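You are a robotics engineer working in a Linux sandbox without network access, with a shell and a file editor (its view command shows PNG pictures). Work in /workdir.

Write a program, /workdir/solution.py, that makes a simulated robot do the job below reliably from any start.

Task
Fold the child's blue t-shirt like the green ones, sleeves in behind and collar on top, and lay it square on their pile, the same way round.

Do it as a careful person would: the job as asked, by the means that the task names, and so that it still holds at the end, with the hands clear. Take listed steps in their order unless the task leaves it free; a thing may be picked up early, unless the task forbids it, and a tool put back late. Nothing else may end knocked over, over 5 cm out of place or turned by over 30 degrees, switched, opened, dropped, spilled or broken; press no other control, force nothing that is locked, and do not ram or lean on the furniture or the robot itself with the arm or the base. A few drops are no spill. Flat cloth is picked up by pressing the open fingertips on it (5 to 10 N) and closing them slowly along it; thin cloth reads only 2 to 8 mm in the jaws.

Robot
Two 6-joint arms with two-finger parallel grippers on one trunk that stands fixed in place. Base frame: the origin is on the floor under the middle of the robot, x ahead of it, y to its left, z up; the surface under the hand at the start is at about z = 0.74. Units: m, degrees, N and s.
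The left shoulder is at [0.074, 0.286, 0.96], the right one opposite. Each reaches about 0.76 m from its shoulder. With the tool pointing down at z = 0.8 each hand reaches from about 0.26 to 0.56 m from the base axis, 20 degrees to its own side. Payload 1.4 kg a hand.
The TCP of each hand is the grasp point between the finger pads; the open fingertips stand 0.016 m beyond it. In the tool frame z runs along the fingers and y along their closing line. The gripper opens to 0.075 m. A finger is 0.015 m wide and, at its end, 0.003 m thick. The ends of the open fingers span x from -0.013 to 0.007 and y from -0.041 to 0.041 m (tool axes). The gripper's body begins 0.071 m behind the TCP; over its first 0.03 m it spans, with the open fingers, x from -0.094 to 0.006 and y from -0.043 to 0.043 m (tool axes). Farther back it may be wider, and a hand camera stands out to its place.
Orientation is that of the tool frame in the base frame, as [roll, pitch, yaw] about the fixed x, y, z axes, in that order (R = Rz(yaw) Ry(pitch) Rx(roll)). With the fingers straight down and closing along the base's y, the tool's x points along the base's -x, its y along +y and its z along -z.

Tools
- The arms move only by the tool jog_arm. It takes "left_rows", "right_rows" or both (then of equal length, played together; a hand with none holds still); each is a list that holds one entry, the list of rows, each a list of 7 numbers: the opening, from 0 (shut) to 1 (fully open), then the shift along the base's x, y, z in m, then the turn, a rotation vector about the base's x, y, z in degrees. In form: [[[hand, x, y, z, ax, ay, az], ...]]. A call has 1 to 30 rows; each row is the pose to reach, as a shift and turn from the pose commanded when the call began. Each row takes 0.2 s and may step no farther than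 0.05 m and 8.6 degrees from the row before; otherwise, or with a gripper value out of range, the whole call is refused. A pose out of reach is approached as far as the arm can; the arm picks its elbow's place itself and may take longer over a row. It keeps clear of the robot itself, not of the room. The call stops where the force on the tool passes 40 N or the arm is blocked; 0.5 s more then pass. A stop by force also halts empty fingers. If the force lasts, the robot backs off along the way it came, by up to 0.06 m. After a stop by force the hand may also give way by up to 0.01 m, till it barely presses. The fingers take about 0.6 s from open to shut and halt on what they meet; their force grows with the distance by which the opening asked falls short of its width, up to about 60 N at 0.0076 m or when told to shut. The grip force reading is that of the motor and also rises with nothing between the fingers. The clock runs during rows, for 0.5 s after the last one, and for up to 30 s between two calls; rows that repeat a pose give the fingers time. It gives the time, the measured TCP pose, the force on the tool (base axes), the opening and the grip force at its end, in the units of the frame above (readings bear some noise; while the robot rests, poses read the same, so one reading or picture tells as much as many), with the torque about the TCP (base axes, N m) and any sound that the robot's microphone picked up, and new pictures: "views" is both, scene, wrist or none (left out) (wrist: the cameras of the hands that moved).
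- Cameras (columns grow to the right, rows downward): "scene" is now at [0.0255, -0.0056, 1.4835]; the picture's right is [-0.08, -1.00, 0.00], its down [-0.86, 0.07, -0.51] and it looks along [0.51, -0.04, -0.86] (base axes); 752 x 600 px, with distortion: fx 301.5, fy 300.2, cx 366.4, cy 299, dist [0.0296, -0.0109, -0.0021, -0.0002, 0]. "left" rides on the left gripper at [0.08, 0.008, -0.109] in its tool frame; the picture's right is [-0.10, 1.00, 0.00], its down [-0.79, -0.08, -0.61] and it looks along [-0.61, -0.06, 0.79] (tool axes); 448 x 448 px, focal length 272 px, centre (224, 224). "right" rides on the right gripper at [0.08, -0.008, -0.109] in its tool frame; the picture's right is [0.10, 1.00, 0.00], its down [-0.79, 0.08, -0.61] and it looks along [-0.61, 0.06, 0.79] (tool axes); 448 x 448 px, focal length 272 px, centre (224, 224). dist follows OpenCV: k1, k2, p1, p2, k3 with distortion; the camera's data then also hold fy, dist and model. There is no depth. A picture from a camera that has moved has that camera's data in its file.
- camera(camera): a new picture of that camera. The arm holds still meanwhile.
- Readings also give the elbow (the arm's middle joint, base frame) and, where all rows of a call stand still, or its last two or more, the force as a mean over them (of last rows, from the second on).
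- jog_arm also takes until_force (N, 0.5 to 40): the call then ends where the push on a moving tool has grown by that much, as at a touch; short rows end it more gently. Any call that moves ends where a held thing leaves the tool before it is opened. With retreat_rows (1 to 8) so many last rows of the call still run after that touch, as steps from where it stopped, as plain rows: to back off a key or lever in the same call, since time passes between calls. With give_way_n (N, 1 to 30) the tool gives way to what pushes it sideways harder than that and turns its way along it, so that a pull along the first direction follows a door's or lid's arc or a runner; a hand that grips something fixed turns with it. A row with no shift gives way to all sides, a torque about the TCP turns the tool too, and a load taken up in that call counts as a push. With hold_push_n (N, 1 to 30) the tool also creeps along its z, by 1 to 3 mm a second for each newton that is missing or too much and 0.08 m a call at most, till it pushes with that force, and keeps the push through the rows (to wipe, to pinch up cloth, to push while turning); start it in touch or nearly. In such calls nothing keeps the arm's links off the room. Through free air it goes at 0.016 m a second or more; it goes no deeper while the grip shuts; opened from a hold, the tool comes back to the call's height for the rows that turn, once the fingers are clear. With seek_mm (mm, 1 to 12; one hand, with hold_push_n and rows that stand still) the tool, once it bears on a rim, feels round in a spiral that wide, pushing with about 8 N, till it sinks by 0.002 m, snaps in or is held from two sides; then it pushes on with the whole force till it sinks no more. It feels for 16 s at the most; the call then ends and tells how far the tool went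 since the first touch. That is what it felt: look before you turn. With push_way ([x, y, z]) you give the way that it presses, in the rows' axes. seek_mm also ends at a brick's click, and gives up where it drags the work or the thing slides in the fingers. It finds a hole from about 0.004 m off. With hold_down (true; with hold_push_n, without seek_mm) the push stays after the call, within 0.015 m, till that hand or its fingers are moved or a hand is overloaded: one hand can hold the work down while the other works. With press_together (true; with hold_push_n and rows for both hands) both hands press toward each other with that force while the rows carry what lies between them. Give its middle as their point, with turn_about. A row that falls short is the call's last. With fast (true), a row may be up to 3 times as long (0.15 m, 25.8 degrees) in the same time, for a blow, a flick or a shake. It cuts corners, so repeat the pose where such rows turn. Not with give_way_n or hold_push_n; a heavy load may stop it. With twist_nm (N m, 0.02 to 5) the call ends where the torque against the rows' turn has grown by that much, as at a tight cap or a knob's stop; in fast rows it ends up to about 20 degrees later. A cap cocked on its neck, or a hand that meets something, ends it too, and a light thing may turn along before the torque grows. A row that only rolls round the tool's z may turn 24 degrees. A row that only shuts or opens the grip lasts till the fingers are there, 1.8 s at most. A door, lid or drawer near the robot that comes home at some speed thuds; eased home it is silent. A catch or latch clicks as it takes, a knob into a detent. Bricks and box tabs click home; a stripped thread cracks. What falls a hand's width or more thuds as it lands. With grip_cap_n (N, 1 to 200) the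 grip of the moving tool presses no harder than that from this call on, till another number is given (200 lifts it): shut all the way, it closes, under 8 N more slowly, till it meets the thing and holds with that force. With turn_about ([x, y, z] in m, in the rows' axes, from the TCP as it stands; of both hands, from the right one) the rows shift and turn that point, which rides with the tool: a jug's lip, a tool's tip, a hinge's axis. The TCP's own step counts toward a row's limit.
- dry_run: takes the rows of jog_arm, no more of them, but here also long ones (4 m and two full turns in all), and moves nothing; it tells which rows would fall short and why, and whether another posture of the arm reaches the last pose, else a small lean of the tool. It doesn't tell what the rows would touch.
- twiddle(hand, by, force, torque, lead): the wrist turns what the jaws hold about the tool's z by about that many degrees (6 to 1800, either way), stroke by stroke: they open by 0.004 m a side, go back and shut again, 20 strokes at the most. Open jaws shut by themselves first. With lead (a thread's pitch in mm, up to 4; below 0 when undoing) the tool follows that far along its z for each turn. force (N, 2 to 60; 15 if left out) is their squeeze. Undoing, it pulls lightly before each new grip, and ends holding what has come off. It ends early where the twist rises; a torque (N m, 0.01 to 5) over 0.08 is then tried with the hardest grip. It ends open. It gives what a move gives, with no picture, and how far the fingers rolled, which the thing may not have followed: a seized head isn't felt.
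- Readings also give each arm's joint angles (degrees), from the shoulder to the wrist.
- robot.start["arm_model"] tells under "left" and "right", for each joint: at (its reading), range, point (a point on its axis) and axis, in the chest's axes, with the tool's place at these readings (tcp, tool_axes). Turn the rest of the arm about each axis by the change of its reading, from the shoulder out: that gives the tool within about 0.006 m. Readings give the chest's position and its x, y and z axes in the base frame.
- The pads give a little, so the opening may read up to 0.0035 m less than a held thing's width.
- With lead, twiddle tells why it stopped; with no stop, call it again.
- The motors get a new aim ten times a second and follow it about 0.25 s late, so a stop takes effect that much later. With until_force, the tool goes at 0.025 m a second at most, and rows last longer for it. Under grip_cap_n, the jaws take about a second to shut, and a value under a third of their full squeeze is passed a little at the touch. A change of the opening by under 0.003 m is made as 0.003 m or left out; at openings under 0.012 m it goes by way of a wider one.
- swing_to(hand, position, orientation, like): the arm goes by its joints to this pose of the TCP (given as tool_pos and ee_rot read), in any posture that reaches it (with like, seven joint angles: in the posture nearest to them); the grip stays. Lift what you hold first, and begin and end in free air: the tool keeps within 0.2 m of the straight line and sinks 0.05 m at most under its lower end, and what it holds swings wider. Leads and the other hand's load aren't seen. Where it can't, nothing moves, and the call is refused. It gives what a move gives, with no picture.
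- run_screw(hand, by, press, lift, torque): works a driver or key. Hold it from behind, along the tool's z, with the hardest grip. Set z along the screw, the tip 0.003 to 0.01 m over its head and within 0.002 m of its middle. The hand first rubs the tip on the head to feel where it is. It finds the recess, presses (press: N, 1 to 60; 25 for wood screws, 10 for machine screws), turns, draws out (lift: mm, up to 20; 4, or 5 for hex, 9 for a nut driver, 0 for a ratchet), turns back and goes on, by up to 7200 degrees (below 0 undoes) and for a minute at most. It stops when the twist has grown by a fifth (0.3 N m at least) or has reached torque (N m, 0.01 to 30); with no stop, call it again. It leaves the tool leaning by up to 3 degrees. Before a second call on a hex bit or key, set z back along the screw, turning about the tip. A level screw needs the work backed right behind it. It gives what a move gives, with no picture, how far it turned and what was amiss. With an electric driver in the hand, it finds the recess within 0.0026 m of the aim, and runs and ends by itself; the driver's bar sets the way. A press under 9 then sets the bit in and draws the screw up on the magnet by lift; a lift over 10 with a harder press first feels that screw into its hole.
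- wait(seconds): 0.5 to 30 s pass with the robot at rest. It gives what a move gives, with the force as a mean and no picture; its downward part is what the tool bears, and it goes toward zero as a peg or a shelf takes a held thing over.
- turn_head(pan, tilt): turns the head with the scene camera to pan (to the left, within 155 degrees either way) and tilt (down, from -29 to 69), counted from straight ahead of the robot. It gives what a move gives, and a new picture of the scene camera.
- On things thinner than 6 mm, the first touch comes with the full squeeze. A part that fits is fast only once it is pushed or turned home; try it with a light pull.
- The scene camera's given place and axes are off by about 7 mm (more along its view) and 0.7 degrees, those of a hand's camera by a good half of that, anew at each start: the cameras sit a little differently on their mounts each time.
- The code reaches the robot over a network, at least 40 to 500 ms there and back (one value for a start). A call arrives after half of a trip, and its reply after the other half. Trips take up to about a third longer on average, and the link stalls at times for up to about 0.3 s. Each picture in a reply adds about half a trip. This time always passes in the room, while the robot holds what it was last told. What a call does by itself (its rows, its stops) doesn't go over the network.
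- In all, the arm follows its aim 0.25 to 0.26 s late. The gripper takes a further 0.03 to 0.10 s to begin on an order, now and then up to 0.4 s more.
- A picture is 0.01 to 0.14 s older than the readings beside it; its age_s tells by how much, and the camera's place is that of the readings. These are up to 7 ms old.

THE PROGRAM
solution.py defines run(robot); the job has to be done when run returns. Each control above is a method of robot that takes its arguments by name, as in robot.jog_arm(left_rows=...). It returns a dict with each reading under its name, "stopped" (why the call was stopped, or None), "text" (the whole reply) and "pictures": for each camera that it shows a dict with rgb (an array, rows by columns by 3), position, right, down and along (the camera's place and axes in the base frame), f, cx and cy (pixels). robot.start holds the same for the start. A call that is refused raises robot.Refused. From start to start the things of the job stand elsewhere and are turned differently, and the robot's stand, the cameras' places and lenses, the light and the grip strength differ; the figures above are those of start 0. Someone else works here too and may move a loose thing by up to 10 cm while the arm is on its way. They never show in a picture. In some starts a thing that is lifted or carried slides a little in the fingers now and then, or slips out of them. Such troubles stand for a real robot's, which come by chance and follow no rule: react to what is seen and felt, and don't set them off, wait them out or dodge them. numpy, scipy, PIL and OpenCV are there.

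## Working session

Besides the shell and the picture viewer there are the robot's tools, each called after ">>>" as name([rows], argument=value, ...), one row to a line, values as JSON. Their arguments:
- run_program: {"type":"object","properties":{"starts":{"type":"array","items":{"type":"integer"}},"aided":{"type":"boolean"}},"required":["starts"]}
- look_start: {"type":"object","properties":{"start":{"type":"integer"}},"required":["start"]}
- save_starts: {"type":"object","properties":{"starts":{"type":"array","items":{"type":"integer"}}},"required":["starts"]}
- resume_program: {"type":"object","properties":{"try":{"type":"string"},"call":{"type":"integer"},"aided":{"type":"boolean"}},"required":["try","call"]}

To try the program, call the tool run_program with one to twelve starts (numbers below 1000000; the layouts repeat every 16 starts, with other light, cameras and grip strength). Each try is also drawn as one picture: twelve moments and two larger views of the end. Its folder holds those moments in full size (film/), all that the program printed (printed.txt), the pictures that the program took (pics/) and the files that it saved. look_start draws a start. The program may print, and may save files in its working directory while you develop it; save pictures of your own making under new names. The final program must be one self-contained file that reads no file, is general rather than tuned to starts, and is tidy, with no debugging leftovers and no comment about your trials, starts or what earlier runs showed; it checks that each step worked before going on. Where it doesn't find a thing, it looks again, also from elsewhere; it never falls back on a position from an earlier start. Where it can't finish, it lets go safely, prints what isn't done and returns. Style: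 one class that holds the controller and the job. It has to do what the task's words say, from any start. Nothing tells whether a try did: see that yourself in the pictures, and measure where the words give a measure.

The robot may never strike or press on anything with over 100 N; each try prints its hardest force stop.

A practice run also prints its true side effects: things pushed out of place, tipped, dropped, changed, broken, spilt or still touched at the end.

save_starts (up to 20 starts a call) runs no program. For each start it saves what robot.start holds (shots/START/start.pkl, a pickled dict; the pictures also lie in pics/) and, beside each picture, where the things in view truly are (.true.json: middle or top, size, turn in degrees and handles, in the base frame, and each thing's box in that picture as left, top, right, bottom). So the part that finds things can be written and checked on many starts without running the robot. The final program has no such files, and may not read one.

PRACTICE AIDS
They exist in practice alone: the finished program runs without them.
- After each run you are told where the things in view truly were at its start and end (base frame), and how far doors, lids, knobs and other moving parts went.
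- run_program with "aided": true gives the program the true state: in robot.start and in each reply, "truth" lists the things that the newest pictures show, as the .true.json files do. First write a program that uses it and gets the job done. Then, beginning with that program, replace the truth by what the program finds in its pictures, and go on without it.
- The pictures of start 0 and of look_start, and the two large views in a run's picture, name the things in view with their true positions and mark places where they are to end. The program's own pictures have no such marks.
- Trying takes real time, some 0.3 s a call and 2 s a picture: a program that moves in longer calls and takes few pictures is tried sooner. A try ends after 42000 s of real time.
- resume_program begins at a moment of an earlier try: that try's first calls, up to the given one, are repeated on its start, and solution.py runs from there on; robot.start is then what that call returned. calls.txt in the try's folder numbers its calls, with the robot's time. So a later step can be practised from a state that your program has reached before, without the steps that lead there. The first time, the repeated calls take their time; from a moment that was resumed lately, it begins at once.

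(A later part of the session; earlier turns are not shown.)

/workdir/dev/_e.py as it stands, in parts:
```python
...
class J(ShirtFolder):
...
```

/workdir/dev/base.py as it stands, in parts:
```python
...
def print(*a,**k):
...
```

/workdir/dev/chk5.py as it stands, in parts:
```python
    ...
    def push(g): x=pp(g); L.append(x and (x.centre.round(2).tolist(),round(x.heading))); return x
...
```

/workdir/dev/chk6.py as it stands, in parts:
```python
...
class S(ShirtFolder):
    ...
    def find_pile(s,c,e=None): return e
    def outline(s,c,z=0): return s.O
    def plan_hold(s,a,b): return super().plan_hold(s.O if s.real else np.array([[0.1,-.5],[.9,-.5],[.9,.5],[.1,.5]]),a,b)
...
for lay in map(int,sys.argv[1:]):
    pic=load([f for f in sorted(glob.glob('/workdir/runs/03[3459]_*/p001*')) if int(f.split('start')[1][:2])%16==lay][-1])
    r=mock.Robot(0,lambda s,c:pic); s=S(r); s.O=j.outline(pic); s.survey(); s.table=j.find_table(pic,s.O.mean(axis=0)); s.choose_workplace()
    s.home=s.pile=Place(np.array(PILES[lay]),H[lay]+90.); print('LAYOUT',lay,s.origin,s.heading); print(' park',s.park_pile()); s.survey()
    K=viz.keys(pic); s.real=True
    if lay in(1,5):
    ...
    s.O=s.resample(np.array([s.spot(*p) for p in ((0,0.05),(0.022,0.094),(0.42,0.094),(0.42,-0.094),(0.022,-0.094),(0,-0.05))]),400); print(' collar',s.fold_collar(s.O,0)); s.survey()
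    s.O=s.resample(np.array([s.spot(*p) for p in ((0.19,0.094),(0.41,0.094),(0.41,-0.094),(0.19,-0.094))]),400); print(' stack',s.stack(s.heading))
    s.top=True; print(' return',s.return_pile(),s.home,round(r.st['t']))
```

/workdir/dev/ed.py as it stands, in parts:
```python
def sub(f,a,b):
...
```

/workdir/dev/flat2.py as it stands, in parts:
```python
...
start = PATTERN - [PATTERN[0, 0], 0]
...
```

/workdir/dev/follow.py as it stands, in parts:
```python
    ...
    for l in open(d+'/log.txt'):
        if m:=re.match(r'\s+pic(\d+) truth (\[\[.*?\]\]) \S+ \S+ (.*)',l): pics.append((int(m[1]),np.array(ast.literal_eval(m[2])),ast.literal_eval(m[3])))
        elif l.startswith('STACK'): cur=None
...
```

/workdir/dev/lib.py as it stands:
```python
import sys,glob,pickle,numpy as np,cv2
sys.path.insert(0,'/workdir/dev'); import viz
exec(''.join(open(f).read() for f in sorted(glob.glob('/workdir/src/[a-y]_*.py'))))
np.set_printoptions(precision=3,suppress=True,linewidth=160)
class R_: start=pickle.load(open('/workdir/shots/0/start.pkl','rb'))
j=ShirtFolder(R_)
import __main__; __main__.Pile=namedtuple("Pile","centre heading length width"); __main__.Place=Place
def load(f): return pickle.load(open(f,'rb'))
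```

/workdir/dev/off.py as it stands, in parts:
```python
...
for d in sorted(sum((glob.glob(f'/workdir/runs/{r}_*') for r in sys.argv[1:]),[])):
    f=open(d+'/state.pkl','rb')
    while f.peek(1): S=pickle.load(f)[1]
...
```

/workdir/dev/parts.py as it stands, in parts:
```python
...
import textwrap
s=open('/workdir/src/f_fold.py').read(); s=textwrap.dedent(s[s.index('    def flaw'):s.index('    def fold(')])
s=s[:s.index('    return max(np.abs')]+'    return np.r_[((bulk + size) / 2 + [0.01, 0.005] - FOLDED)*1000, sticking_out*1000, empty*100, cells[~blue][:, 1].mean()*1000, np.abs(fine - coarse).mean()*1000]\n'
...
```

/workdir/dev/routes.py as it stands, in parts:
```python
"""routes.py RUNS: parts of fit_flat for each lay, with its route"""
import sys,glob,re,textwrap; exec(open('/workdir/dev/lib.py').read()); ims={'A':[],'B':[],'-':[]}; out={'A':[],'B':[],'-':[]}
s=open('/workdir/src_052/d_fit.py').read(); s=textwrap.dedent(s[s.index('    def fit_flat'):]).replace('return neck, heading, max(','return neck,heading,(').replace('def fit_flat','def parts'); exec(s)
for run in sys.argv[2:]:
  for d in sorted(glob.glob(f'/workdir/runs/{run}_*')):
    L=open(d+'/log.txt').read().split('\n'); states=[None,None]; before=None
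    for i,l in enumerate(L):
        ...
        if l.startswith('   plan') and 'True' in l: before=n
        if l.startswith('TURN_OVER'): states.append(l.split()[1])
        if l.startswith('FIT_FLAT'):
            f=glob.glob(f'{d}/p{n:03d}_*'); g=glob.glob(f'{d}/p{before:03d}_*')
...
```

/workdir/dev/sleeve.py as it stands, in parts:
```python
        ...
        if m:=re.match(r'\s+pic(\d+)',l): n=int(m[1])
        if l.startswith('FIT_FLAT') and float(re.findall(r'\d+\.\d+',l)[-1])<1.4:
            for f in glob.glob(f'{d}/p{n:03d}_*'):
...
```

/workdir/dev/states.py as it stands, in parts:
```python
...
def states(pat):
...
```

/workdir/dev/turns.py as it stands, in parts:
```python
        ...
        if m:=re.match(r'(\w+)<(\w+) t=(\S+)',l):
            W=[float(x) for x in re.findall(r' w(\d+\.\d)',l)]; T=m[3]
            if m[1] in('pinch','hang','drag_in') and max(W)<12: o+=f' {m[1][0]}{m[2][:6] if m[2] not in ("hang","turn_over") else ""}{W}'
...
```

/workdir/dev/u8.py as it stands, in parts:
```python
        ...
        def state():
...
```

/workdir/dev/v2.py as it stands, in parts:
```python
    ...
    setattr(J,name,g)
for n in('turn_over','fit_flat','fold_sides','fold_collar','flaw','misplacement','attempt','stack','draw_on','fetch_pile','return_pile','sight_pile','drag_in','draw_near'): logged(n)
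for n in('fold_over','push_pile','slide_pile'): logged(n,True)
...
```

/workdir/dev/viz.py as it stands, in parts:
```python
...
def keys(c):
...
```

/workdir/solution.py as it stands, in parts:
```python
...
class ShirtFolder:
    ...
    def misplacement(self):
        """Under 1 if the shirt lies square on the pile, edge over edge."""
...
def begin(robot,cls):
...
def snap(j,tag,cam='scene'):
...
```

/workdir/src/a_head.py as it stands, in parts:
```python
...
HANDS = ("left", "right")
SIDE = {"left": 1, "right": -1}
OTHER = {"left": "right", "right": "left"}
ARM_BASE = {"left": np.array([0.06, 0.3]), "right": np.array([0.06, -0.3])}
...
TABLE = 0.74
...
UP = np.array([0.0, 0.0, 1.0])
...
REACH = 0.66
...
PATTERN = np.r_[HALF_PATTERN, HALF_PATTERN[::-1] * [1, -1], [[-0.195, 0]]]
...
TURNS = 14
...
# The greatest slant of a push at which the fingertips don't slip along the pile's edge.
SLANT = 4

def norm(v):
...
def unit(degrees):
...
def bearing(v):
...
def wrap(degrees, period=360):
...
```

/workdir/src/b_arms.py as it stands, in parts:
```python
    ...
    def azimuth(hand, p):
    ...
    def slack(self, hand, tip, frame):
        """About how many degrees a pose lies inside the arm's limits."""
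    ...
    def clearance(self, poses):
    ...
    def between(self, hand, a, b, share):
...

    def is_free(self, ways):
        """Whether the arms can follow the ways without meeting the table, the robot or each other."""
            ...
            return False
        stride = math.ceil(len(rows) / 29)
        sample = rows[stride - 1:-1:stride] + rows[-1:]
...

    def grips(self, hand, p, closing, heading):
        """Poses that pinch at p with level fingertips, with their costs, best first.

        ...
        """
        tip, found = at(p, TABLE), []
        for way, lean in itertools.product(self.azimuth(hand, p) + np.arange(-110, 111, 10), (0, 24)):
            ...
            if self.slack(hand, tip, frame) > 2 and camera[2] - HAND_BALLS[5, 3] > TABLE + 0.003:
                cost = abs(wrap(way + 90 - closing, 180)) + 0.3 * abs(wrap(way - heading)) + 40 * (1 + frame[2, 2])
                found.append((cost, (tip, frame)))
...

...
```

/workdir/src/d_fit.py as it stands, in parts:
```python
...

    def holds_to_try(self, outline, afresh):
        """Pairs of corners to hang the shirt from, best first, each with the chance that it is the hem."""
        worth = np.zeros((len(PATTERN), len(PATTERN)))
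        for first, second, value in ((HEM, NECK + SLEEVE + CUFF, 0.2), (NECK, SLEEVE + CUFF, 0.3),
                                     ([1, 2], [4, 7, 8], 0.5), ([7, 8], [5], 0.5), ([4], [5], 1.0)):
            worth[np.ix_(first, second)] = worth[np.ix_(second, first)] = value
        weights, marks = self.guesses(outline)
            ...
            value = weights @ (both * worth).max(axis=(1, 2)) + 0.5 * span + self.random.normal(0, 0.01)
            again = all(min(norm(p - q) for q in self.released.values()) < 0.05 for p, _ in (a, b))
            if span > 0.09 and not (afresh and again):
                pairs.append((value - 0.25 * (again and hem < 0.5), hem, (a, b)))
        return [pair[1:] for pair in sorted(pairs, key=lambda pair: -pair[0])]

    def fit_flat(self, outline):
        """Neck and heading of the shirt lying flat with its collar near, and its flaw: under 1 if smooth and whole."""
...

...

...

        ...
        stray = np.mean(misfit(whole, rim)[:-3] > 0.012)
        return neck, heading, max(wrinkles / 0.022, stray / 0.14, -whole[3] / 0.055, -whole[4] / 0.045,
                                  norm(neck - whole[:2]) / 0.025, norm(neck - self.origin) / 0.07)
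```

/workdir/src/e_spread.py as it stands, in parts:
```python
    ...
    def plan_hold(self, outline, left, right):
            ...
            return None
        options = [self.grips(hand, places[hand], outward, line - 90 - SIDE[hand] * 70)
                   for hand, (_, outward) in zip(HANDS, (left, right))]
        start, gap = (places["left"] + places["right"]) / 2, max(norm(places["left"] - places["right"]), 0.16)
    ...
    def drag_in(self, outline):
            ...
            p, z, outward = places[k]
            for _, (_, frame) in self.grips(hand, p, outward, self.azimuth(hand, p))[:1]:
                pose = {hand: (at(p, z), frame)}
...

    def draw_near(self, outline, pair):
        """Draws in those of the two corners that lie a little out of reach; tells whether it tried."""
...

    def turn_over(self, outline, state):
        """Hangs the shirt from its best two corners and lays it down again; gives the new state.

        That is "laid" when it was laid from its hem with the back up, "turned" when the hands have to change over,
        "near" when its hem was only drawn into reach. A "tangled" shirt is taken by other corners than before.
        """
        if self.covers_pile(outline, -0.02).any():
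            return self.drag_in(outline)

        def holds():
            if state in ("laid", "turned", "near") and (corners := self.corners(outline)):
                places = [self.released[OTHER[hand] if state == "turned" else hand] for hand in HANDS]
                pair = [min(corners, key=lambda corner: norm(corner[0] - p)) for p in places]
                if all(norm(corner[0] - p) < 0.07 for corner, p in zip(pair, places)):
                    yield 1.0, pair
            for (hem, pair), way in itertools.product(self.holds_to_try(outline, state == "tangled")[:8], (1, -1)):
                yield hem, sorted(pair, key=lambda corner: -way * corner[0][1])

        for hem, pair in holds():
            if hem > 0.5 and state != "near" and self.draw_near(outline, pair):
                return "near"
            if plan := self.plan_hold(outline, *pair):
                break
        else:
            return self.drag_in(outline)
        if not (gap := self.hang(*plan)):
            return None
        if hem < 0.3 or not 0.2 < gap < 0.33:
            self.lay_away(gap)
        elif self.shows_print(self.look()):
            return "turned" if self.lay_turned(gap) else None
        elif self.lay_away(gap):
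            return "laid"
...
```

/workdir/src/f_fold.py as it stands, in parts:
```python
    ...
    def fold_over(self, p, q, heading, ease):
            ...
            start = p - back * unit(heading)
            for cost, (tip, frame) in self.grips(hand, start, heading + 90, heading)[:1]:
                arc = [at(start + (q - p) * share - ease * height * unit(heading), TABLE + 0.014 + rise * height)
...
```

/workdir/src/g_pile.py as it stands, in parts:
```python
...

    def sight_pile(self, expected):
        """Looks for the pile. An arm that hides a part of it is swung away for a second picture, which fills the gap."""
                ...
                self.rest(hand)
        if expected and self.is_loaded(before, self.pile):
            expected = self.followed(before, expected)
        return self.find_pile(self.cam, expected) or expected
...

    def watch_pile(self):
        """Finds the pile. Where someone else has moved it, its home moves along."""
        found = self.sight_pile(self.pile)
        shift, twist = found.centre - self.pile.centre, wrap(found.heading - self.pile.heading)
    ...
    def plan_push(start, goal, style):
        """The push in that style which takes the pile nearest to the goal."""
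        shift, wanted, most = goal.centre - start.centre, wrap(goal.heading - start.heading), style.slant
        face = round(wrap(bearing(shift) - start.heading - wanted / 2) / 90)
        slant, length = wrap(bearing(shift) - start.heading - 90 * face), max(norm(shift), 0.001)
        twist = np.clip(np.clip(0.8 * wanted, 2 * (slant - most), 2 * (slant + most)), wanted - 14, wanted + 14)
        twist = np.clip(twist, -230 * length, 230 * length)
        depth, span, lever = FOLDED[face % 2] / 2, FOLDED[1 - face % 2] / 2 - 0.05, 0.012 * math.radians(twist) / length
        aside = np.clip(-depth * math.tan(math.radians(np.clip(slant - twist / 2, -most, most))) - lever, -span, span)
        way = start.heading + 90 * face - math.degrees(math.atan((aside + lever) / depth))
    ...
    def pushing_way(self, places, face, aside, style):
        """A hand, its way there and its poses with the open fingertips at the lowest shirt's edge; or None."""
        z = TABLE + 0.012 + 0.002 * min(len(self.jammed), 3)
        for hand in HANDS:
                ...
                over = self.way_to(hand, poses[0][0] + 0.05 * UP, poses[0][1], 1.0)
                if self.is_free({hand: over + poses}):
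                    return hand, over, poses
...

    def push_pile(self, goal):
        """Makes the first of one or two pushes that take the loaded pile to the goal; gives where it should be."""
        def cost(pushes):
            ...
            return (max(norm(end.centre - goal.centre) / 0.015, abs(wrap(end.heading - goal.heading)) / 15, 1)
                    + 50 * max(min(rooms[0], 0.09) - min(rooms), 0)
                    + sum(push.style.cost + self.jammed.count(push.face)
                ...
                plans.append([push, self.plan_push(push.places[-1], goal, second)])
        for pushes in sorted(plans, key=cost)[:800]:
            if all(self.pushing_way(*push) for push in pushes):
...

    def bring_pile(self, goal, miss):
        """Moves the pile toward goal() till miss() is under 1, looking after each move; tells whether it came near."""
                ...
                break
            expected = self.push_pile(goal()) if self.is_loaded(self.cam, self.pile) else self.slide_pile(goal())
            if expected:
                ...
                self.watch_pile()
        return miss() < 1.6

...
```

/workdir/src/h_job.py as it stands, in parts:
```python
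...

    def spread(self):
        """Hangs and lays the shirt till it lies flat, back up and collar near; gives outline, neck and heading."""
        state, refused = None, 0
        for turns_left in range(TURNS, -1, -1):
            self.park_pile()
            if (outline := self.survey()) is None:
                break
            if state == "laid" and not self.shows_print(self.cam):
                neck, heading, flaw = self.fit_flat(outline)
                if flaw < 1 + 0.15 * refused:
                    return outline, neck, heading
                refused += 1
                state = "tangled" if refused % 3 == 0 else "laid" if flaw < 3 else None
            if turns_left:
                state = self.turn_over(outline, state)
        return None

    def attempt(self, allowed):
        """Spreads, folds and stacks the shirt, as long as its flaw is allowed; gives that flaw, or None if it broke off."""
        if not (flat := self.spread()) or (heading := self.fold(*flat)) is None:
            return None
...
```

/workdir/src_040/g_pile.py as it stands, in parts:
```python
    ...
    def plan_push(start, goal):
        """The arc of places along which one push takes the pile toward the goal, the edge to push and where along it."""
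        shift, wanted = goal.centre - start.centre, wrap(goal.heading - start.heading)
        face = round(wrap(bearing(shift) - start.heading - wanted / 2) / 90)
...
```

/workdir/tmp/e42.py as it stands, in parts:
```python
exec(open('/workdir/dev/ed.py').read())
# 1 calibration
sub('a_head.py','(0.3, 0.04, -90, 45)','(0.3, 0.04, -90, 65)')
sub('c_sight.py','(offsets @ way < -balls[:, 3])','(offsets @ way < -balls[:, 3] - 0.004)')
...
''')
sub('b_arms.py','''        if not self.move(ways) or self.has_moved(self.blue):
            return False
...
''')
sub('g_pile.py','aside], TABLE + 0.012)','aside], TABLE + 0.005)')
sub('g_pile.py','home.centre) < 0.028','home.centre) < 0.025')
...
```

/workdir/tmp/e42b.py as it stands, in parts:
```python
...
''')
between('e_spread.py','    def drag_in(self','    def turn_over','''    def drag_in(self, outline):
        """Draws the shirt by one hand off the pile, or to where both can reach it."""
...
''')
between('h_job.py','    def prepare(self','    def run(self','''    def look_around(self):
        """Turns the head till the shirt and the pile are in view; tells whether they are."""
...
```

View /workdir/tmp/r.png

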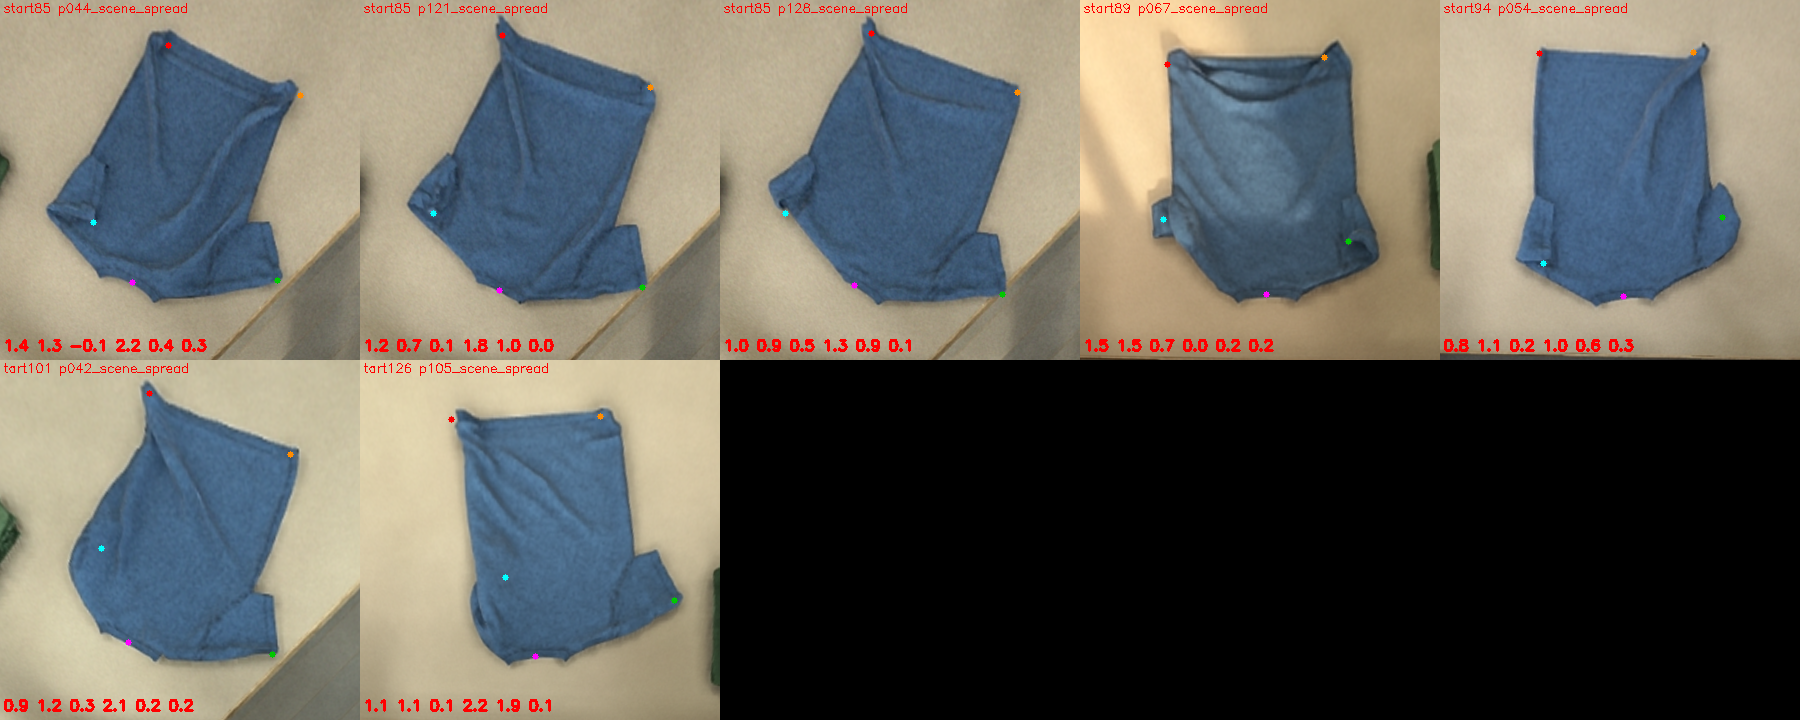

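```bash
cd /workdir && cat > dev/heads.py <<'EOF'
"""heads.py ROUTES RUNS: pinch headings (relative to the hem line, mirrored for the right hand) of final lays"""
import sys,glob,re,ast; exec(open('/workdir/dev/lib.py').read())
for run in sys.argv[2:]:
  for d in sorted(glob.glob(f'/workdir/runs/{run}_*')):
    S=[]
    try:
        f=open(d+'/state.pkl','rb')
        while f.peek(1): S.append(pickle.load(f))
    except Exception: continue
    L=open(d+'/log.txt').read().split('\n'); states=[None,None]
    for i,l in enumerate(L):
        if m:=re.match(r'\s+pic(\d+) truth (\[\[.*?\]\])',l): n=int(m[1]); K=np.array(ast.literal_eval(m[2]))
        if l.startswith('   plan') and 'True' in l: K0=K
        if m:=re.match(r'pinch<hang t=(\S+)',l): t=float(m[1]); W=re.findall(r' w(\d+\.\d)',l)
        if l.startswith('TURN_OVER'): states.append(l.split()[1])
        if l.startswith('FIT_FLAT'):
            aim=min(S,key=lambda s:abs(s[0]-t))[1]['aim']; line=bearing(aim['left'][0]-aim['right'][0]); mid=(aim['left'][0]+aim['right'][0])[:2]/2
            body=(K0[4,:2]-mid)@unit(line-90)
            r='A' if states[-2]=='turned' else 'B' if body>0.1 else '-'
            if r in sys.argv[1]: print(d.split('/')[-1].replace('start',''),n,r,'line',round(line),'body %.2f'%body,[round(SIDE[h]*wrap(bearing(aim[h][1][:,1])-90-(line-90))) for h in HANDS],'off',[round(1000*norm(K0[:2,:2]-aim[h][0][:2]).min()) for h in HANDS],W,re.findall(r'\d+\.\d+',l)[-1][:4])
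EOF
python dev/heads.py B 040 042 043 046 052;python dev/heads.py A 042 052
```

```text
042_85 44 B line 167 body 0.40 [-130, 61] off [19, 17] ['2.4', '3.2'] 2.21
042_85 121 B line 56 body 0.35 [37, -157] off [6, 11] ['2.8', '3.0'] 1.76
042_85 128 B line 74 body 0.23 [39, -129] off [5, 9] ['2.2', '3.2'] 1.25
042_89 67 B line 92 body 0.24 [-141, -129] off [13, 10] ['2.4', '2.4'] 1.53
042_94 54 B line 125 body 0.36 [-125, 54] off [8, 9] ['2.3', '2.3'] 1.10
046_101 42 B line 35 body 0.36 [46, -127] off [10, 16] ['3.1', '2.6'] 2.07
052_118 81 B line 91 body 0.10 [-128, -128] off [14, 18] ['2.2', '3.0'] 2.70
052_118 134 B line 61 body 0.29 [-93, -133] off [15, 42] ['3.2', '2.3'] 2.37
052_123 73 B line 71 body 0.33 [29, -144] off [12, 19] ['2.5', '2.2'] 1.60
052_124 97 B line 104 body 0.41 [-139, -123] off [2, 10] ['2.0', '2.8'] 0.77
052_126 63 B line 90 body 0.10 [-134, -130] off [12, 5] ['2.3', '3.0'] 0.92
052_126 105 B line 8 body 0.35 [51, -124] off [22, 30] ['2.7', '3.2'] 2.24
052_129 144 B line 104 body 0.22 [-127, 46] off [11, 18] ['2.4', '2.5'] 1.06
052_131 56 B line 94 body 0.10 [-137, -124] off [5, 5] ['2.2', '2.7'] 1.47
052_131 140 B line 104 body 0.20 [-140, -110] off [2, 8] ['2.3', '2.7'] 1.17
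052_133 50 B line 45 body 0.32 [42, -134] off [9, 16] ['2.9', '2.9'] 1.48
052_133 85 B line 66 body 0.14 [41, -134] off [2, 7] ['2.4', '2.7'] 1.29
052_145 50 B line 26 body 0.28 [42, -120] off [22, 16] ['2.4', '2.4'] 2.55
052_145 68 B line 86 body 0.35 [-143, 36] off [1, 15] ['1.9', '2.8'] 1.44
052_145 110 B line 88 body 0.36 [-130, -100] off [8, 9] ['2.3', '2.4'] 1.07
052_149 40 B line 36 body 0.33 [16, -136] off [3, 31] ['2.5', '2.7'] 1.73
042_80 36 A line 13 body -0.12 [15, -45] off [30, 17] ['2.9', '3.1'] 0.69
042_81 53 A line 164 body -0.12 [-58, 3] off [9, 10] ['2.6', '1.4'] 0.85
042_81 113 A line 157 body -0.13 [-89, 8] off [7, 13] ['2.3', '2.6'] 0.91
042_82 36 A line 19 body -0.09 [1, -48] off [26, 25] ['2.3', '2.8'] 0.79
042_83 38 A line 18 body -0.15 [12, -70] off [27, 6] ['2.0', '2.7'] 0.76
042_84 41 A line 17 body -0.10 [4, -44] off [23, 25] ['2.7', '4.3'] 0.60
042_85 65 A line 11 body -0.15 [6, -28] off [36, 13] ['2.9', '3.2'] 0.64
042_86 36 A line 15 body -0.10 [7, -17] off [40, 46] ['2.7', '2.3'] 0.77
042_88 36 A line 18 body -0.12 [13, -50] off [24, 5] ['2.2', '3.7'] 0.50
042_89 36 A line 17 body -0.11 [4, -33] off [28, 23] ['3.5', '4.2'] 1.14
042_93 41 A line 18 body -0.15 [-8, -23] off [48, 20] ['1.9', '4.4'] 1.24
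042_94 36 A line 23 body -0.11 [-3, -44] off [47, 8] ['2.3', '2.8'] 1.16
042_95 36 A line 16 body -0.12 [12, -51] off [13, 6] ['2.3', '2.5'] 0.61
052_118 39 A line 11 body -0.12 [18, -10] off [24, 33] ['2.0', '2.5'] 0.95
052_121 36 A line 17 body -0.10 [13, -41] off [19, 12] ['2.7', '2.2'] 0.74
052_121 73 A line 16 body -0.10 [5, -34] off [25, 26] ['2.2', '2.2'] 0.56
052_121 141 A line 16 body -0.14 [5, -16] off [23, 28] ['4.6', '2.2'] 1.51
052_123 36 A line 8 body -0.12 [79, -43] off [21, 23] ['1.9', '2.8'] 1.33
052_123 118 A line 14 body -0.20 [4, -46] off [33, 53] ['2.8', '4.0'] 1.13
052_124 46 A line 14 body -0.17 [27, -45] off [26, 67] ['2.0', '5.2'] 2.34
052_124 68 A line 15 body -0.10 [8, -38] off [21, 27] ['1.6', '4.4'] 1.55
052_125 41 A line 12 body -0.09 [87, -50] off [28, 24] ['3.6', '3.6'] 1.18
052_125 97 A line 13 body -0.13 [76, -36] off [31, 13] ['4.0', '4.1'] 0.98
052_126 36 A line 17 body -0.12 [14, -51] off [21, 16] ['2.9', '2.9'] 0.53
052_127 36 A line 25 body -0.06 [-12, -33] off [75, 15] ['2.0', '2.6'] 1.25
052_127 58 A line 16 body -0.11 [13, -50] off [16, 11] ['3.5', '2.6'] 0.78
052_127 115 A line 24 body -0.14 [6, -32] off [36, 54] ['2.3', '2.9'] 2.46
052_129 45 A line 166 body -0.09 [-47, -1] off [13, 13] ['2.2', '2.5'] 0.83
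052_129 106 A line 168 body -0.16 [-68, -1] off [30, 13] ['1.8', '4.6'] 0.81
052_129 134 A line 166 body -0.11 [-47, 57] off [5, 51] ['2.4', '3.4'] 2.46
052_131 38 A line 16 body -0.08 [5, -54] off [25, 19] ['2.6', '5.5'] 1.05
052_131 94 A line 14 body -0.10 [13, -22] off [61, 10] ['3.2', '2.9'] 2.28
052_133 123 A line 19 body -0.11 [-15, -54] off [23, 34] ['3.1', '3.7'] 1.32
052_145 41 A line 160 body -0.08 [-60, -5] off [22, 42] ['1.9', '2.2'] 9.56
052_145 101 A line 164 body -0.11 [-64, 76] off [7, 39] ['2.2', '2.4'] 3.28
052_145 143 A line 165 body -0.11 [-47, -2] off [20, 13] ['5.3', '3.2'] 1.05
052_149 65 A line 15 body -0.15 [0, -39] off [36, 57] ['2.4', '3.2'] 2.55
052_149 158 A line 11 body -0.15 [-1, -72] off [9, 21] ['3.4', '2.5'] 0.55
```

```bash
cd /workdir && cat > /tmp/e.py <<'EOF'
exec(open('/workdir/dev/ed.py').read())
# pile tracking and pushes
sub('g_pile.py','def sight_pile(self, expected):','def sight_pile(self, expected, loaded=False):')
sub('g_pile.py','        if expected and self.is_loaded(before, self.pile):\n','        if loaded:\n')
sub('g_pile.py','def watch_pile(self):','def watch_pile(self, loaded=False):')
sub('g_pile.py','found = self.sight_pile(self.pile)','found = self.sight_pile(self.pile, loaded)')
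between('g_pile.py','            expected = self.push_pile(goal()) if','        return miss() < 1.6','''            loaded = self.is_loaded(self.cam, self.pile)
            if expected := self.push_pile(goal()) if loaded else self.slide_pile(goal()):
                self.pile = self.sight_pile(expected, loaded)
            else:
                self.watch_pile(loaded)
''')
sub('g_pile.py','shift, wanted, most = goal.centre - start.centre, wrap(goal.heading - start.heading), style.slant','shift, wanted = goal.centre - start.centre, wrap(goal.heading - start.heading)')
sub('g_pile.py','2 * (slant - most), 2 * (slant + most)','2 * (slant - SLANT), 2 * (slant + SLANT)')
sub('g_pile.py','-most, most','-SLANT, SLANT')
sub('a_head.py','SLANT = 4','SLANT = 5')
sub('g_pile.py','z = TABLE + 0.012 + 0.002 * min(len(self.jammed), 3)','z = TABLE + 0.013 + 0.002 * min(len(self.jammed), 3)')
sub('g_pile.py','if self.is_free({hand: over + poses}):','if self.fits(self.rows({hand: over + poses})):')
between('g_pile.py','        for pushes in sorted(plans, key=cost)[:800]:','    def bring_pile','''        refused = []
        for push, *later in sorted(plans, key=cost)[:800]:
            if refused.count((push.face, push.style)) > 8 or not all(self.pushing_way(*p) for p in [push] + later):
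                continue
            hand, over, poses = self.pushing_way(*push)
            if self.is_free({hand: over + poses}):
                return push
            refused.append((push.face, push.style))
        return None

    def push_pile(self, goal):
        """Pushes the loaded pile toward the goal; gives where it should be."""
        if not (push := self.choose_push(goal)):
            return None
        hand, over, (*poses, (end, frame)) = self.pushing_way(*push)
        if not self.move({hand: over}) or self.has_moved(self.blue):
            return None
        if not self.move({hand: poses}, until_force=30):
            self.jammed.append(push.face)
            end, frame = self.aim[hand][0] + end - poses[-1][0], self.aim[hand][1]
        reached = np.argmin([norm(tip - self.aim[hand][0]) for tip, _ in poses[1:]])
        self.move({hand: [(end, frame), (end + 0.09 * UP, frame)]}, 0.025)
        return push.places[reached]

''')
sub('g_pile.py','''    def push_pile(self, goal):
        """Makes the first of one or two pushes that take the loaded pile to the goal; gives where it should be."""''','''    def choose_push(self, goal):
        """The first of one or two pushes that take the loaded pile to the goal, or None."""''')
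sub('g_pile.py','min(rooms[0], 0.09)','min(rooms[0], 0.13)')
between('b_arms.py','    def is_free','        stride =','''    def fits(self, rows):
        """Whether the rows are in reach and keep the arms off the table, the mounting plate and each other."""
        return all(self.clearance(row) > -0.01 and min(self.slack(hand, *row[hand][:2]) for hand in row) > -1
                   for row in rows)

    def is_free(self, ways):
        """Whether the ways fit, and the robot agrees that it can follow them."""
        rows = self.rows(ways)
        if not self.fits(rows):
            return False
''')
# pinch headings
between('b_arms.py','    def grips','        tip, found =','''    def grips(self, hand, p, heading, strictness):
        """Poses that pinch at p with level fingertips, with their costs, best first.

        The jaws should close across the heading; the strictness tells how much it matters which way round the hand is.
        """
''')
sub('b_arms.py','cost = abs(wrap(way + 90 - closing, 180)) + 0.3 * abs(wrap(way - heading))','cost = abs(wrap(way - heading, 180)) + strictness * abs(wrap(way - heading))')
sub('f_fold.py','self.grips(hand, start, heading + 90, heading)','self.grips(hand, start, heading, 0.3)')
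sub('e_spread.py','self.grips(hand, p, outward, self.azimuth(hand, p))[:1]','self.grips(hand, p, outward + 90, 0)[:1]')
sub('e_spread.py','''        options = [self.grips(hand, places[hand], outward, line - 90 - SIDE[hand] * 70)
                   for hand, (_, outward) in zip(HANDS, (left, right))]''','''        # A hand that heads away from the other one would twist its corner on the way up.
        options = [self.grips(hand, places[hand], inward + wrap(outward + 90 - inward, 180), 0.8)
                   for hand, (_, outward), inward in zip(HANDS, (left, right), (line - 170, line - 10))]''')
# spreading
between('d_fit.py','    def holds_to_try','        worth =','''    def holds_to_try(self, outline, afresh):
        """Pairs of corners to hang the shirt from, best first, each with the chance that it is the hem.

        To hang it afresh, the corners that were last let go of are left out.
        """
''')
between('d_fit.py','            again = all(','        return [pair[1:]','''            again = [min(norm(p - q) for q in self.released.values()) < 0.06 for p, _ in (a, b)]
            far = any(min(norm(p - base) for base in ARM_BASE.values()) > REACH + 0.025 for p, _ in (a, b))
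            if span > 0.09 and not (afresh and any(again)):
                pairs.append((value - 0.25 * (all(again) and hem < 0.5) - 0.6 * far * hem, hem, (a, b)))
''')
between('d_fit.py','    def fit_flat','        start =','''    def fit_flat(self, outline, whole_sleeves):
        """Neck and heading of the shirt lying flat with its collar near, and its flaw: under 1 if smooth and whole."""
''')
between('d_fit.py','        return neck, heading, max(',None,'''        hidden = PATTERN[:, 1].max() - min(((rim - neck) @ unit(heading + 90 * side)).max() for side in (1, -1))
        return neck, heading, max(wrinkles / 0.026, stray / 0.2, -whole[3] / 0.055, -whole[4] / 0.05,
                                  norm(neck - whole[:2]) / 0.025, norm(neck - self.origin) / 0.07,
                                  whole_sleeves * hidden / 0.025)

''')
between('e_spread.py','    def draw_near',None,'''    def turn_over(self, outline, state):
        """Hangs the shirt from its best two corners and lays it down again; gives the new state.

        That is "laid" when it was laid from its hem with the back up, and "turned" when the hands have to change over.
        """
        if self.covers_pile(outline, -0.02).any():
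            return self.drag_in(outline)

        def holds():
            if state == "turned" and (corners := self.corners(outline)):
                places = [self.released[OTHER[hand]] for hand in HANDS]
                pair = [min(corners, key=lambda corner: norm(corner[0] - p)) for p in places]
                if all(norm(corner[0] - p) < 0.07 for corner, p in zip(pair, places)):
                    yield 1.0, pair
            for (hem, pair), way in itertools.product(self.holds_to_try(outline, state == "laid")[:8], (1, -1)):
                yield hem, sorted(pair, key=lambda corner: -way * corner[0][1])

        for hem, pair in holds():
            if plan := self.plan_hold(outline, *pair):
                break
        else:
            return self.drag_in(outline)
        if not (gap := self.hang(*plan)):
            return None
        if hem < 0.3 or not 0.2 < gap < 0.33:
            self.lay_away(gap)
        elif self.shows_print(self.look()):
            return "turned" if self.lay_turned(gap) else None
        elif self.lay_away(gap):
            return "laid"
        return None
''')
between('h_job.py','    def spread','    def attempt','''    def spread(self):
        """Hangs and lays the shirt till it lies flat, back up and collar near; gives outline, neck and heading.

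        After the hands have changed over, a sleeve that doesn't show in full lies under the shirt and would stick out.
        """
        before, state, refused = None, None, 0
        for turns_left in range(TURNS, -1, -1):
            self.park_pile()
            if (outline := self.survey()) is None:
                break
            if state == "laid" and not self.shows_print(self.cam):
                neck, heading, flaw = self.fit_flat(outline, before == "turned")
                if flaw < 1 + 0.15 * refused:
                    return outline, neck, heading
                refused += 1
            if turns_left:
                before, state = state, self.turn_over(outline, state)
        return None

''')
EOF
python /tmp/e.py && sed -i "s/,'draw_near'//" dev/hdr.py dev/v2.py && cat dev/mock.py | head -60; ls runs/04[026]_*/p001* runs/052*/p001* | tr '\n' ' '
```

```text
"""Kinematic stand-in for the robot: checks rows and reach, replays saved pictures."""
import sys,os,pickle,glob,importlib.util,numpy as np
from scipy.spatial.transform import Rotation as Rot
sys.path.insert(0,'/workdir/dev'); import base
class Robot:
    class Refused(Exception): pass
    def __init__(s,start,pics):
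        s.start=pickle.load(open(f'/workdir/shots/{start}/start.pkl','rb')); s.st=dict(s.start); s.pics=pics; s.k=0; s.calls=0
    def jog_arm(s,fast=False,**kw):
        s.st=dict(s.st,text='t: 0',stopped=None); s.calls+=1
        assert len({len(kw[k][0]) for k in kw if k.endswith('rows') and k!='retreat_rows'})==1
        for h in('left','right'):
            if h+'_rows' not in kw: continue
            rows=np.array(kw[h+'_rows'][0]); assert 1<=len(rows)<=30 and np.isfinite(rows).all(); m=3 if fast else 1
            p=np.array(s.st[h+'_tool_pos']); R=Rot.from_euler('xyz',s.st[h+'_ee_rot'],degrees=True); q=np.zeros(7); worst=(9,)
            for r in rows:
                assert 0<=r[0]<=1 and np.linalg.norm(r[1:4]-q[1:4])<=0.05*m and (Rot.from_rotvec(r[4:],degrees=True)*Rot.from_rotvec(q[4:],degrees=True).inv()).magnitude()<=np.radians(8.6*m),r
                q=r; RR=(Rot.from_rotvec(r[4:],degrees=True)*R); t=p+r[1:4]+RR.as_matrix()@base.TIP
                worst=min(worst,(base.slack(h,t,RR.as_matrix()),tuple(t.round(3).tolist()),tuple(base.joints(h,t,RR.as_matrix())[0].round().tolist())))
            if worst[0]<-1: print('call',s.calls,h,'OUT OF REACH',worst)
            s.st[h+'_tool_pos']=list(p+q[1:4]); s.st[h+'_ee_rot']=list(RR.as_euler('xyz',degrees=True)); s.st[h+'_gripper_width']=max(q[0]*0.075,0.004)
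        s.st['t']+=0.2*len(rows)+0.7
        return s.st
    def turn_head(s,**k): return dict(s.st,**s.camera('scene'))
    def dry_run(s,**k): return {'text':'every row is in reach'}
    def wait(s,seconds): return s.st
    def camera(s,camera):
        c=s.pics(s,camera)
        return {'stopped':None,'text':'t: 0','truth':c.get('truth',[]),'pictures':{camera:c}}
def load():
    os.makedirs('/workdir/tmp/mock',exist_ok=True); os.chdir('/workdir/tmp/mock')
    for f in glob.glob('*'): os.remove(f)
    sp=importlib.util.spec_from_file_location('sol','/workdir/solution.py'); m=importlib.util.module_from_spec(sp); sp.loader.exec_module(m); return m
runs/040_start64/p001_scene_prepare.pkl runs/040_start65/p001_scene_prepare.pkl runs/040_start66/p001_scene_prepare.pkl runs/040_start67/p001_scene_prepare.pkl runs/040_start68/p001_scene_prepare.pkl runs/040_start69/p001_scene_prepare.pkl runs/040_start71/p001_scene_prepare.pkl runs/040_start73/p001_scene_prepare.pkl runs/040_start74/p001_scene_prepare.pkl runs/040_start75/p001_scene_prepare.pkl runs/040_start76/p001_scene_prepare.pkl runs/040_start78/p001_scene_prepare.pkl runs/042_start80/p001_scene_look_around.pkl runs/042_start81/p001_scene_look_around.pkl runs/042_start82/p001_scene_look_around.pkl runs/042_start83/p001_scene_look_around.pkl runs/042_start84/p001_scene_look_around.pkl runs/042_start85/p001_scene_look_around.pkl runs/042_start86/p001_scene_look_around.pkl runs/042_start88/p001_scene_look_around.pkl runs/042_start89/p001_scene_look_around.pkl runs/042_start93/p001_scene_look_around.pkl runs/042_start94/p001_scene_look_around.pkl runs/042_start95/p001_scene_look_around.pkl runs/046_start101/p001_scene_look_around.pkl runs/046_start103/p001_scene_look_around.pkl runs/046_start106/p001_scene_look_around.pkl runs/046_start107/p001_scene_look_around.pkl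 runs/046_start108/p001_scene_look_around.pkl runs/046_start109/p001_scene_look_around.pkl runs/046_start113/p001_scene_look_around.pkl runs/046_start117/p001_scene_look_around.pkl runs/046_start96/p001_scene_look_around.pkl runs/046_start97/p001_scene_look_around.pkl runs/046_start98/p001_scene_look_around.pkl runs/046_start99/p001_scene_look_around.pkl runs/052_start118/p001_scene_look_around.pkl runs/052_start121/p001_scene_look_around.pkl runs/052_start123/p001_scene_look_around.pkl runs/052_start124/p001_scene_look_around.pkl runs/052_start125/p001_scene_look_around.pkl runs/052_start126/p001_scene_look_around.pkl runs/052_start127/p001_scene_look_around.pkl runs/052_start129/p001_scene_look_around.pkl runs/052_start131/p001_scene_look_around.pkl runs/052_start133/p001_scene_look_around.pkl runs/052_start145/p001_scene_look_around.pkl runs/052_start149/p001_scene_look_around.pkl 
```

```bash
cd /workdir && python - <<'EOF'
s=open('dev/chk6.py').read()
s=s.replace("glob.glob('/workdir/runs/03[3459]_*/p001*')) if int(f.split('start')[1][:2])%16==lay","glob.glob('/workdir/runs/0[45][026]_*/p001*')) if int(f.split('start')[1].split('/')[0])%16==lay")
s=s.replace("    def outline(s,c,z=0)","    def followed(s,b,e): return e\n    def choose_push(s,g): r=super().choose_push(g); print('   ',r and (r.face,r.style,round(r.aside,3),s.pushing_way(*r)[0])); return r\n    def outline(s,c,z=0)")
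open('dev/chk6.py','w').write(s)
a=s.index("    K=viz.keys(pic)"); b=s.index("    s.O=s.resample(np.array([s.spot(*p) for p in ((0.19")
open('dev/chk7.py','w').write(s[:a]+s[b:])
EOF
(python dev/chk7.py 0 1 2 3 4 5 6 7 > /tmp/a.txt 2>&1 &  python dev/chk7.py 8 9 10 11 12 13 14 15 > /tmp/b.txt 2>&1; wait); cat /tmp/a.txt /tmp/b.txt | grep -v "slide\|park\|stack" | cut -c1-150
```

```text
LAYOUT 0 [0.29 0.  ] -0.0
    (3, Style(facing=180, lean=-10, cost=0.3), np.float64(-0.05), 'right')
   push (array([ 0.368, -0.13 ]), 28) 1.1
    (3, Style(facing=180, lean=-10, cost=0.3), np.float64(0.011), 'right')
   push (array([ 0.497, -0.509]), 17) 1.1
 return True Place(centre=array([ 0.497, -0.509]), heading=14.0) 74
LAYOUT 1 [ 0.322 -0.35 ] 27.300000000000004
    (2, Style(facing=180, lean=-10, cost=0.3), np.float64(0.044), 'right')
   push (array([ 0.308, -0.35 ]), 8) 1.1
    (3, Style(facing=180, lean=-10, cost=0.3), np.float64(0.051), 'right')
   push (array([ 0.146, -0.63 ]), -58) 1.1
 return True Place(centre=array([ 0.137, -0.625]), heading=-44.0) 84
LAYOUT 2 [0.321 0.   ] -0.0
    (3, Style(facing=180, lean=-10, cost=0.3), np.float64(-0.018), 'right')
   push (array([ 0.497, -0.482]), 23) 1.1
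 return True Place(centre=array([ 0.497, -0.482]), heading=9.0) 57
LAYOUT 3 [ 0.305 -0.   ] 0.0
    (3, Style(facing=180, lean=-10, cost=0.3), np.float64(-0.056), 'right')
   push (array([ 0.433, -0.165]), 49) 1.2
    (3, Style(facing=180, lean=-10, cost=0.3), np.float64(0.038), 'right')
   push (array([ 0.537, -0.32 ]), 8) 1.1
 return True Place(centre=array([ 0.537, -0.32 ]), heading=-6.0) 84
LAYOUT 4 [0.314 0.   ] -0.0
    (3, Style(facing=180, lean=-10, cost=0.3), np.float64(-0.056), 'right')
   push (array([ 0.405, -0.119]), 42) 1.1
    (3, Style(facing=180, lean=-10, cost=0.3), np.float64(0.036), 'right')
   push (array([ 0.49 , -0.297]), 6) 1.1
 return True Place(centre=array([ 0.49 , -0.297]), heading=-3.0) 82
LAYOUT 5 [0.315 0.28 ] -21.840000000000003
    (3, Style(facing=180, lean=-10, cost=0.3), np.float64(-0.056), 'left')
   push (array([0.353, 0.148]), 18) 3.9
    (1, Style(facing=180, lean=-10, cost=0.3), np.float64(-0.056), 'left')
   push (array([0.335, 0.178]), 33) 4.6
    (3, Style(facing=0, lean=47, cost=0.9), np.float64(-0.026), 'left')
   BAD ['push_pile', 'push_pile', 'bring_pile'] -0.0 11 [('left', array([0.25, 0.28, 0.85]))]
   push (array([ 0.67, -0.06]), 67) 2.4
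 return True Place(centre=array([ 0.67, -0.06]), heading=74.0) 107
LAYOUT 6 [ 0.319 -0.   ] 0.0
    (3, Style(facing=180, lean=-10, cost=0.3), np.float64(-0.027), 'right')
   push (array([ 0.451, -0.288]), 28) 1.1
    (3, Style(facing=180, lean=-10, cost=0.3), np.float64(0.04), 'right')
   push (array([ 0.491, -0.417]), -3) 1.0
 return True Place(centre=array([ 0.505, -0.413]), heading=-18.0) 72
LAYOUT 7 [0.29 0.  ] -0.0
    (3, Style(facing=180, lean=-10, cost=0.3), np.float64(-0.056), 'right')
   push (array([ 0.389, -0.148]), 38) 1.0
    (3, Style(facing=180, lean=-10, cost=0.3), np.float64(0.026), 'right')
   push (array([ 0.48 , -0.357]), 11) 1.0
 return True Place(centre=array([ 0.48 , -0.357]), heading=4.0) 81
LAYOUT 8 [0.29 0.  ] -0.0
    (3, Style(facing=180, lean=-10, cost=0.3), np.float64(-0.046), 'right')
   push (array([ 0.379, -0.154]), 30) 1.0
    (3, Style(facing=180, lean=-10, cost=0.3), np.float64(0.01), 'right')
   push (array([ 0.503, -0.494]), 4) 1.0
 return True Place(centre=array([ 0.503, -0.494]), heading=-2.0) 73
LAYOUT 9 [0.29 0.  ] -0.0
    (3, Style(facing=180, lean=-10, cost=0.3), np.float64(-0.056), 'right')
   push (array([ 0.369, -0.122]), 31) 1.1
    (3, Style(facing=180, lean=-10, cost=0.3), np.float64(0.017), 'right')
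   push (array([ 0.462, -0.37 ]), 9) 1.1
 return True Place(centre=array([ 0.462, -0.37 ]), heading=4.0) 73
LAYOUT 10 [0.29 0.  ] -0.0
    (3, Style(facing=180, lean=-10, cost=0.3), np.float64(-0.017), 'right')
   push (array([ 0.444, -0.465]), 19) 1.1
 return True Place(centre=array([ 0.451, -0.463]), heading=5.0) 57
LAYOUT 11 [0.29 0.  ] -0.0
    (3, Style(facing=180, lean=-10, cost=0.3), np.float64(-0.014), 'right')
   push (array([ 0.421, -0.469]), 13) 1.1
 return True Place(centre=array([ 0.421, -0.469]), heading=2.0) 55
LAYOUT 12 [0.29 0.  ] -0.0
    (3, Style(facing=180, lean=-10, cost=0.3), np.float64(-0.056), 'right')
   push (array([ 0.417, -0.176]), 46) 1.1
    (3, Style(facing=180, lean=-10, cost=0.3), np.float64(0.034), 'right')
   push (array([ 0.523, -0.446]), -13) 1.1
 return True Place(centre=array([ 0.536, -0.441]), heading=-27.0) 74
LAYOUT 13 [0.29 0.  ] -0.0
    (3, Style(facing=180, lean=-10, cost=0.3), np.float64(-0.056), 'right')
   push (array([ 0.447, -0.174]), 61) 1.1
    (3, Style(facing=180, lean=-10, cost=0.3), np.float64(0.037), 'right')
   push (array([ 0.53 , -0.235]), 38) 1.1
 return True Place(centre=array([ 0.538, -0.224]), heading=24.0) 88
LAYOUT 14 [0.29 0.  ] -0.0
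    (3, Style(facing=180, lean=-10, cost=0.3), np.float64(-0.015), 'right')
   push (array([ 0.424, -0.464]), 14) 1.1
 return True Place(centre=array([ 0.424, -0.464]), heading=13.0) 57
LAYOUT 15 [0.29 0.  ] -0.0
    (3, Style(facing=180, lean=-10, cost=0.3), np.float64(-0.051), 'right')
   push (array([ 0.377, -0.142]), 31) 1.1
    (3, Style(facing=180, lean=-10, cost=0.3), np.float64(0.015), 'right')
   push (array([ 0.498, -0.471]), 19) 1.1
 return True Place(centre=array([ 0.498, -0.471]), heading=18.0) 75
```

```bash
cd /workdir && cat > dev/y1.py <<'EOF'
class Late(Exception): pass
_park=J.park_pile
def park(j):
    if j.reading['t']>620: raise Late()
    return _park(j)
J.park_pile=park
def run(robot):
    j=begin(robot,J)
    try: j.run(); print('END',j.pile,j.home); j.misplacement(); snap(j,'end')
    except Late: print('LATE')
    except Exception: print(traceback.format_exc())
EOF
cat dev/hdr.py dev/y1.py > dev/_e.py; python dev/mk2.py _e.py; python -m py_compile solution.py && rm -f runs/043_*/p*.pkl runs/039_*/p0[1-9]*.pkl runs/051_*/p*.pkl runs/053_*/p*.pkl; cp -r src src_054; du -sh runs
```

```text
3.2G	runs
```

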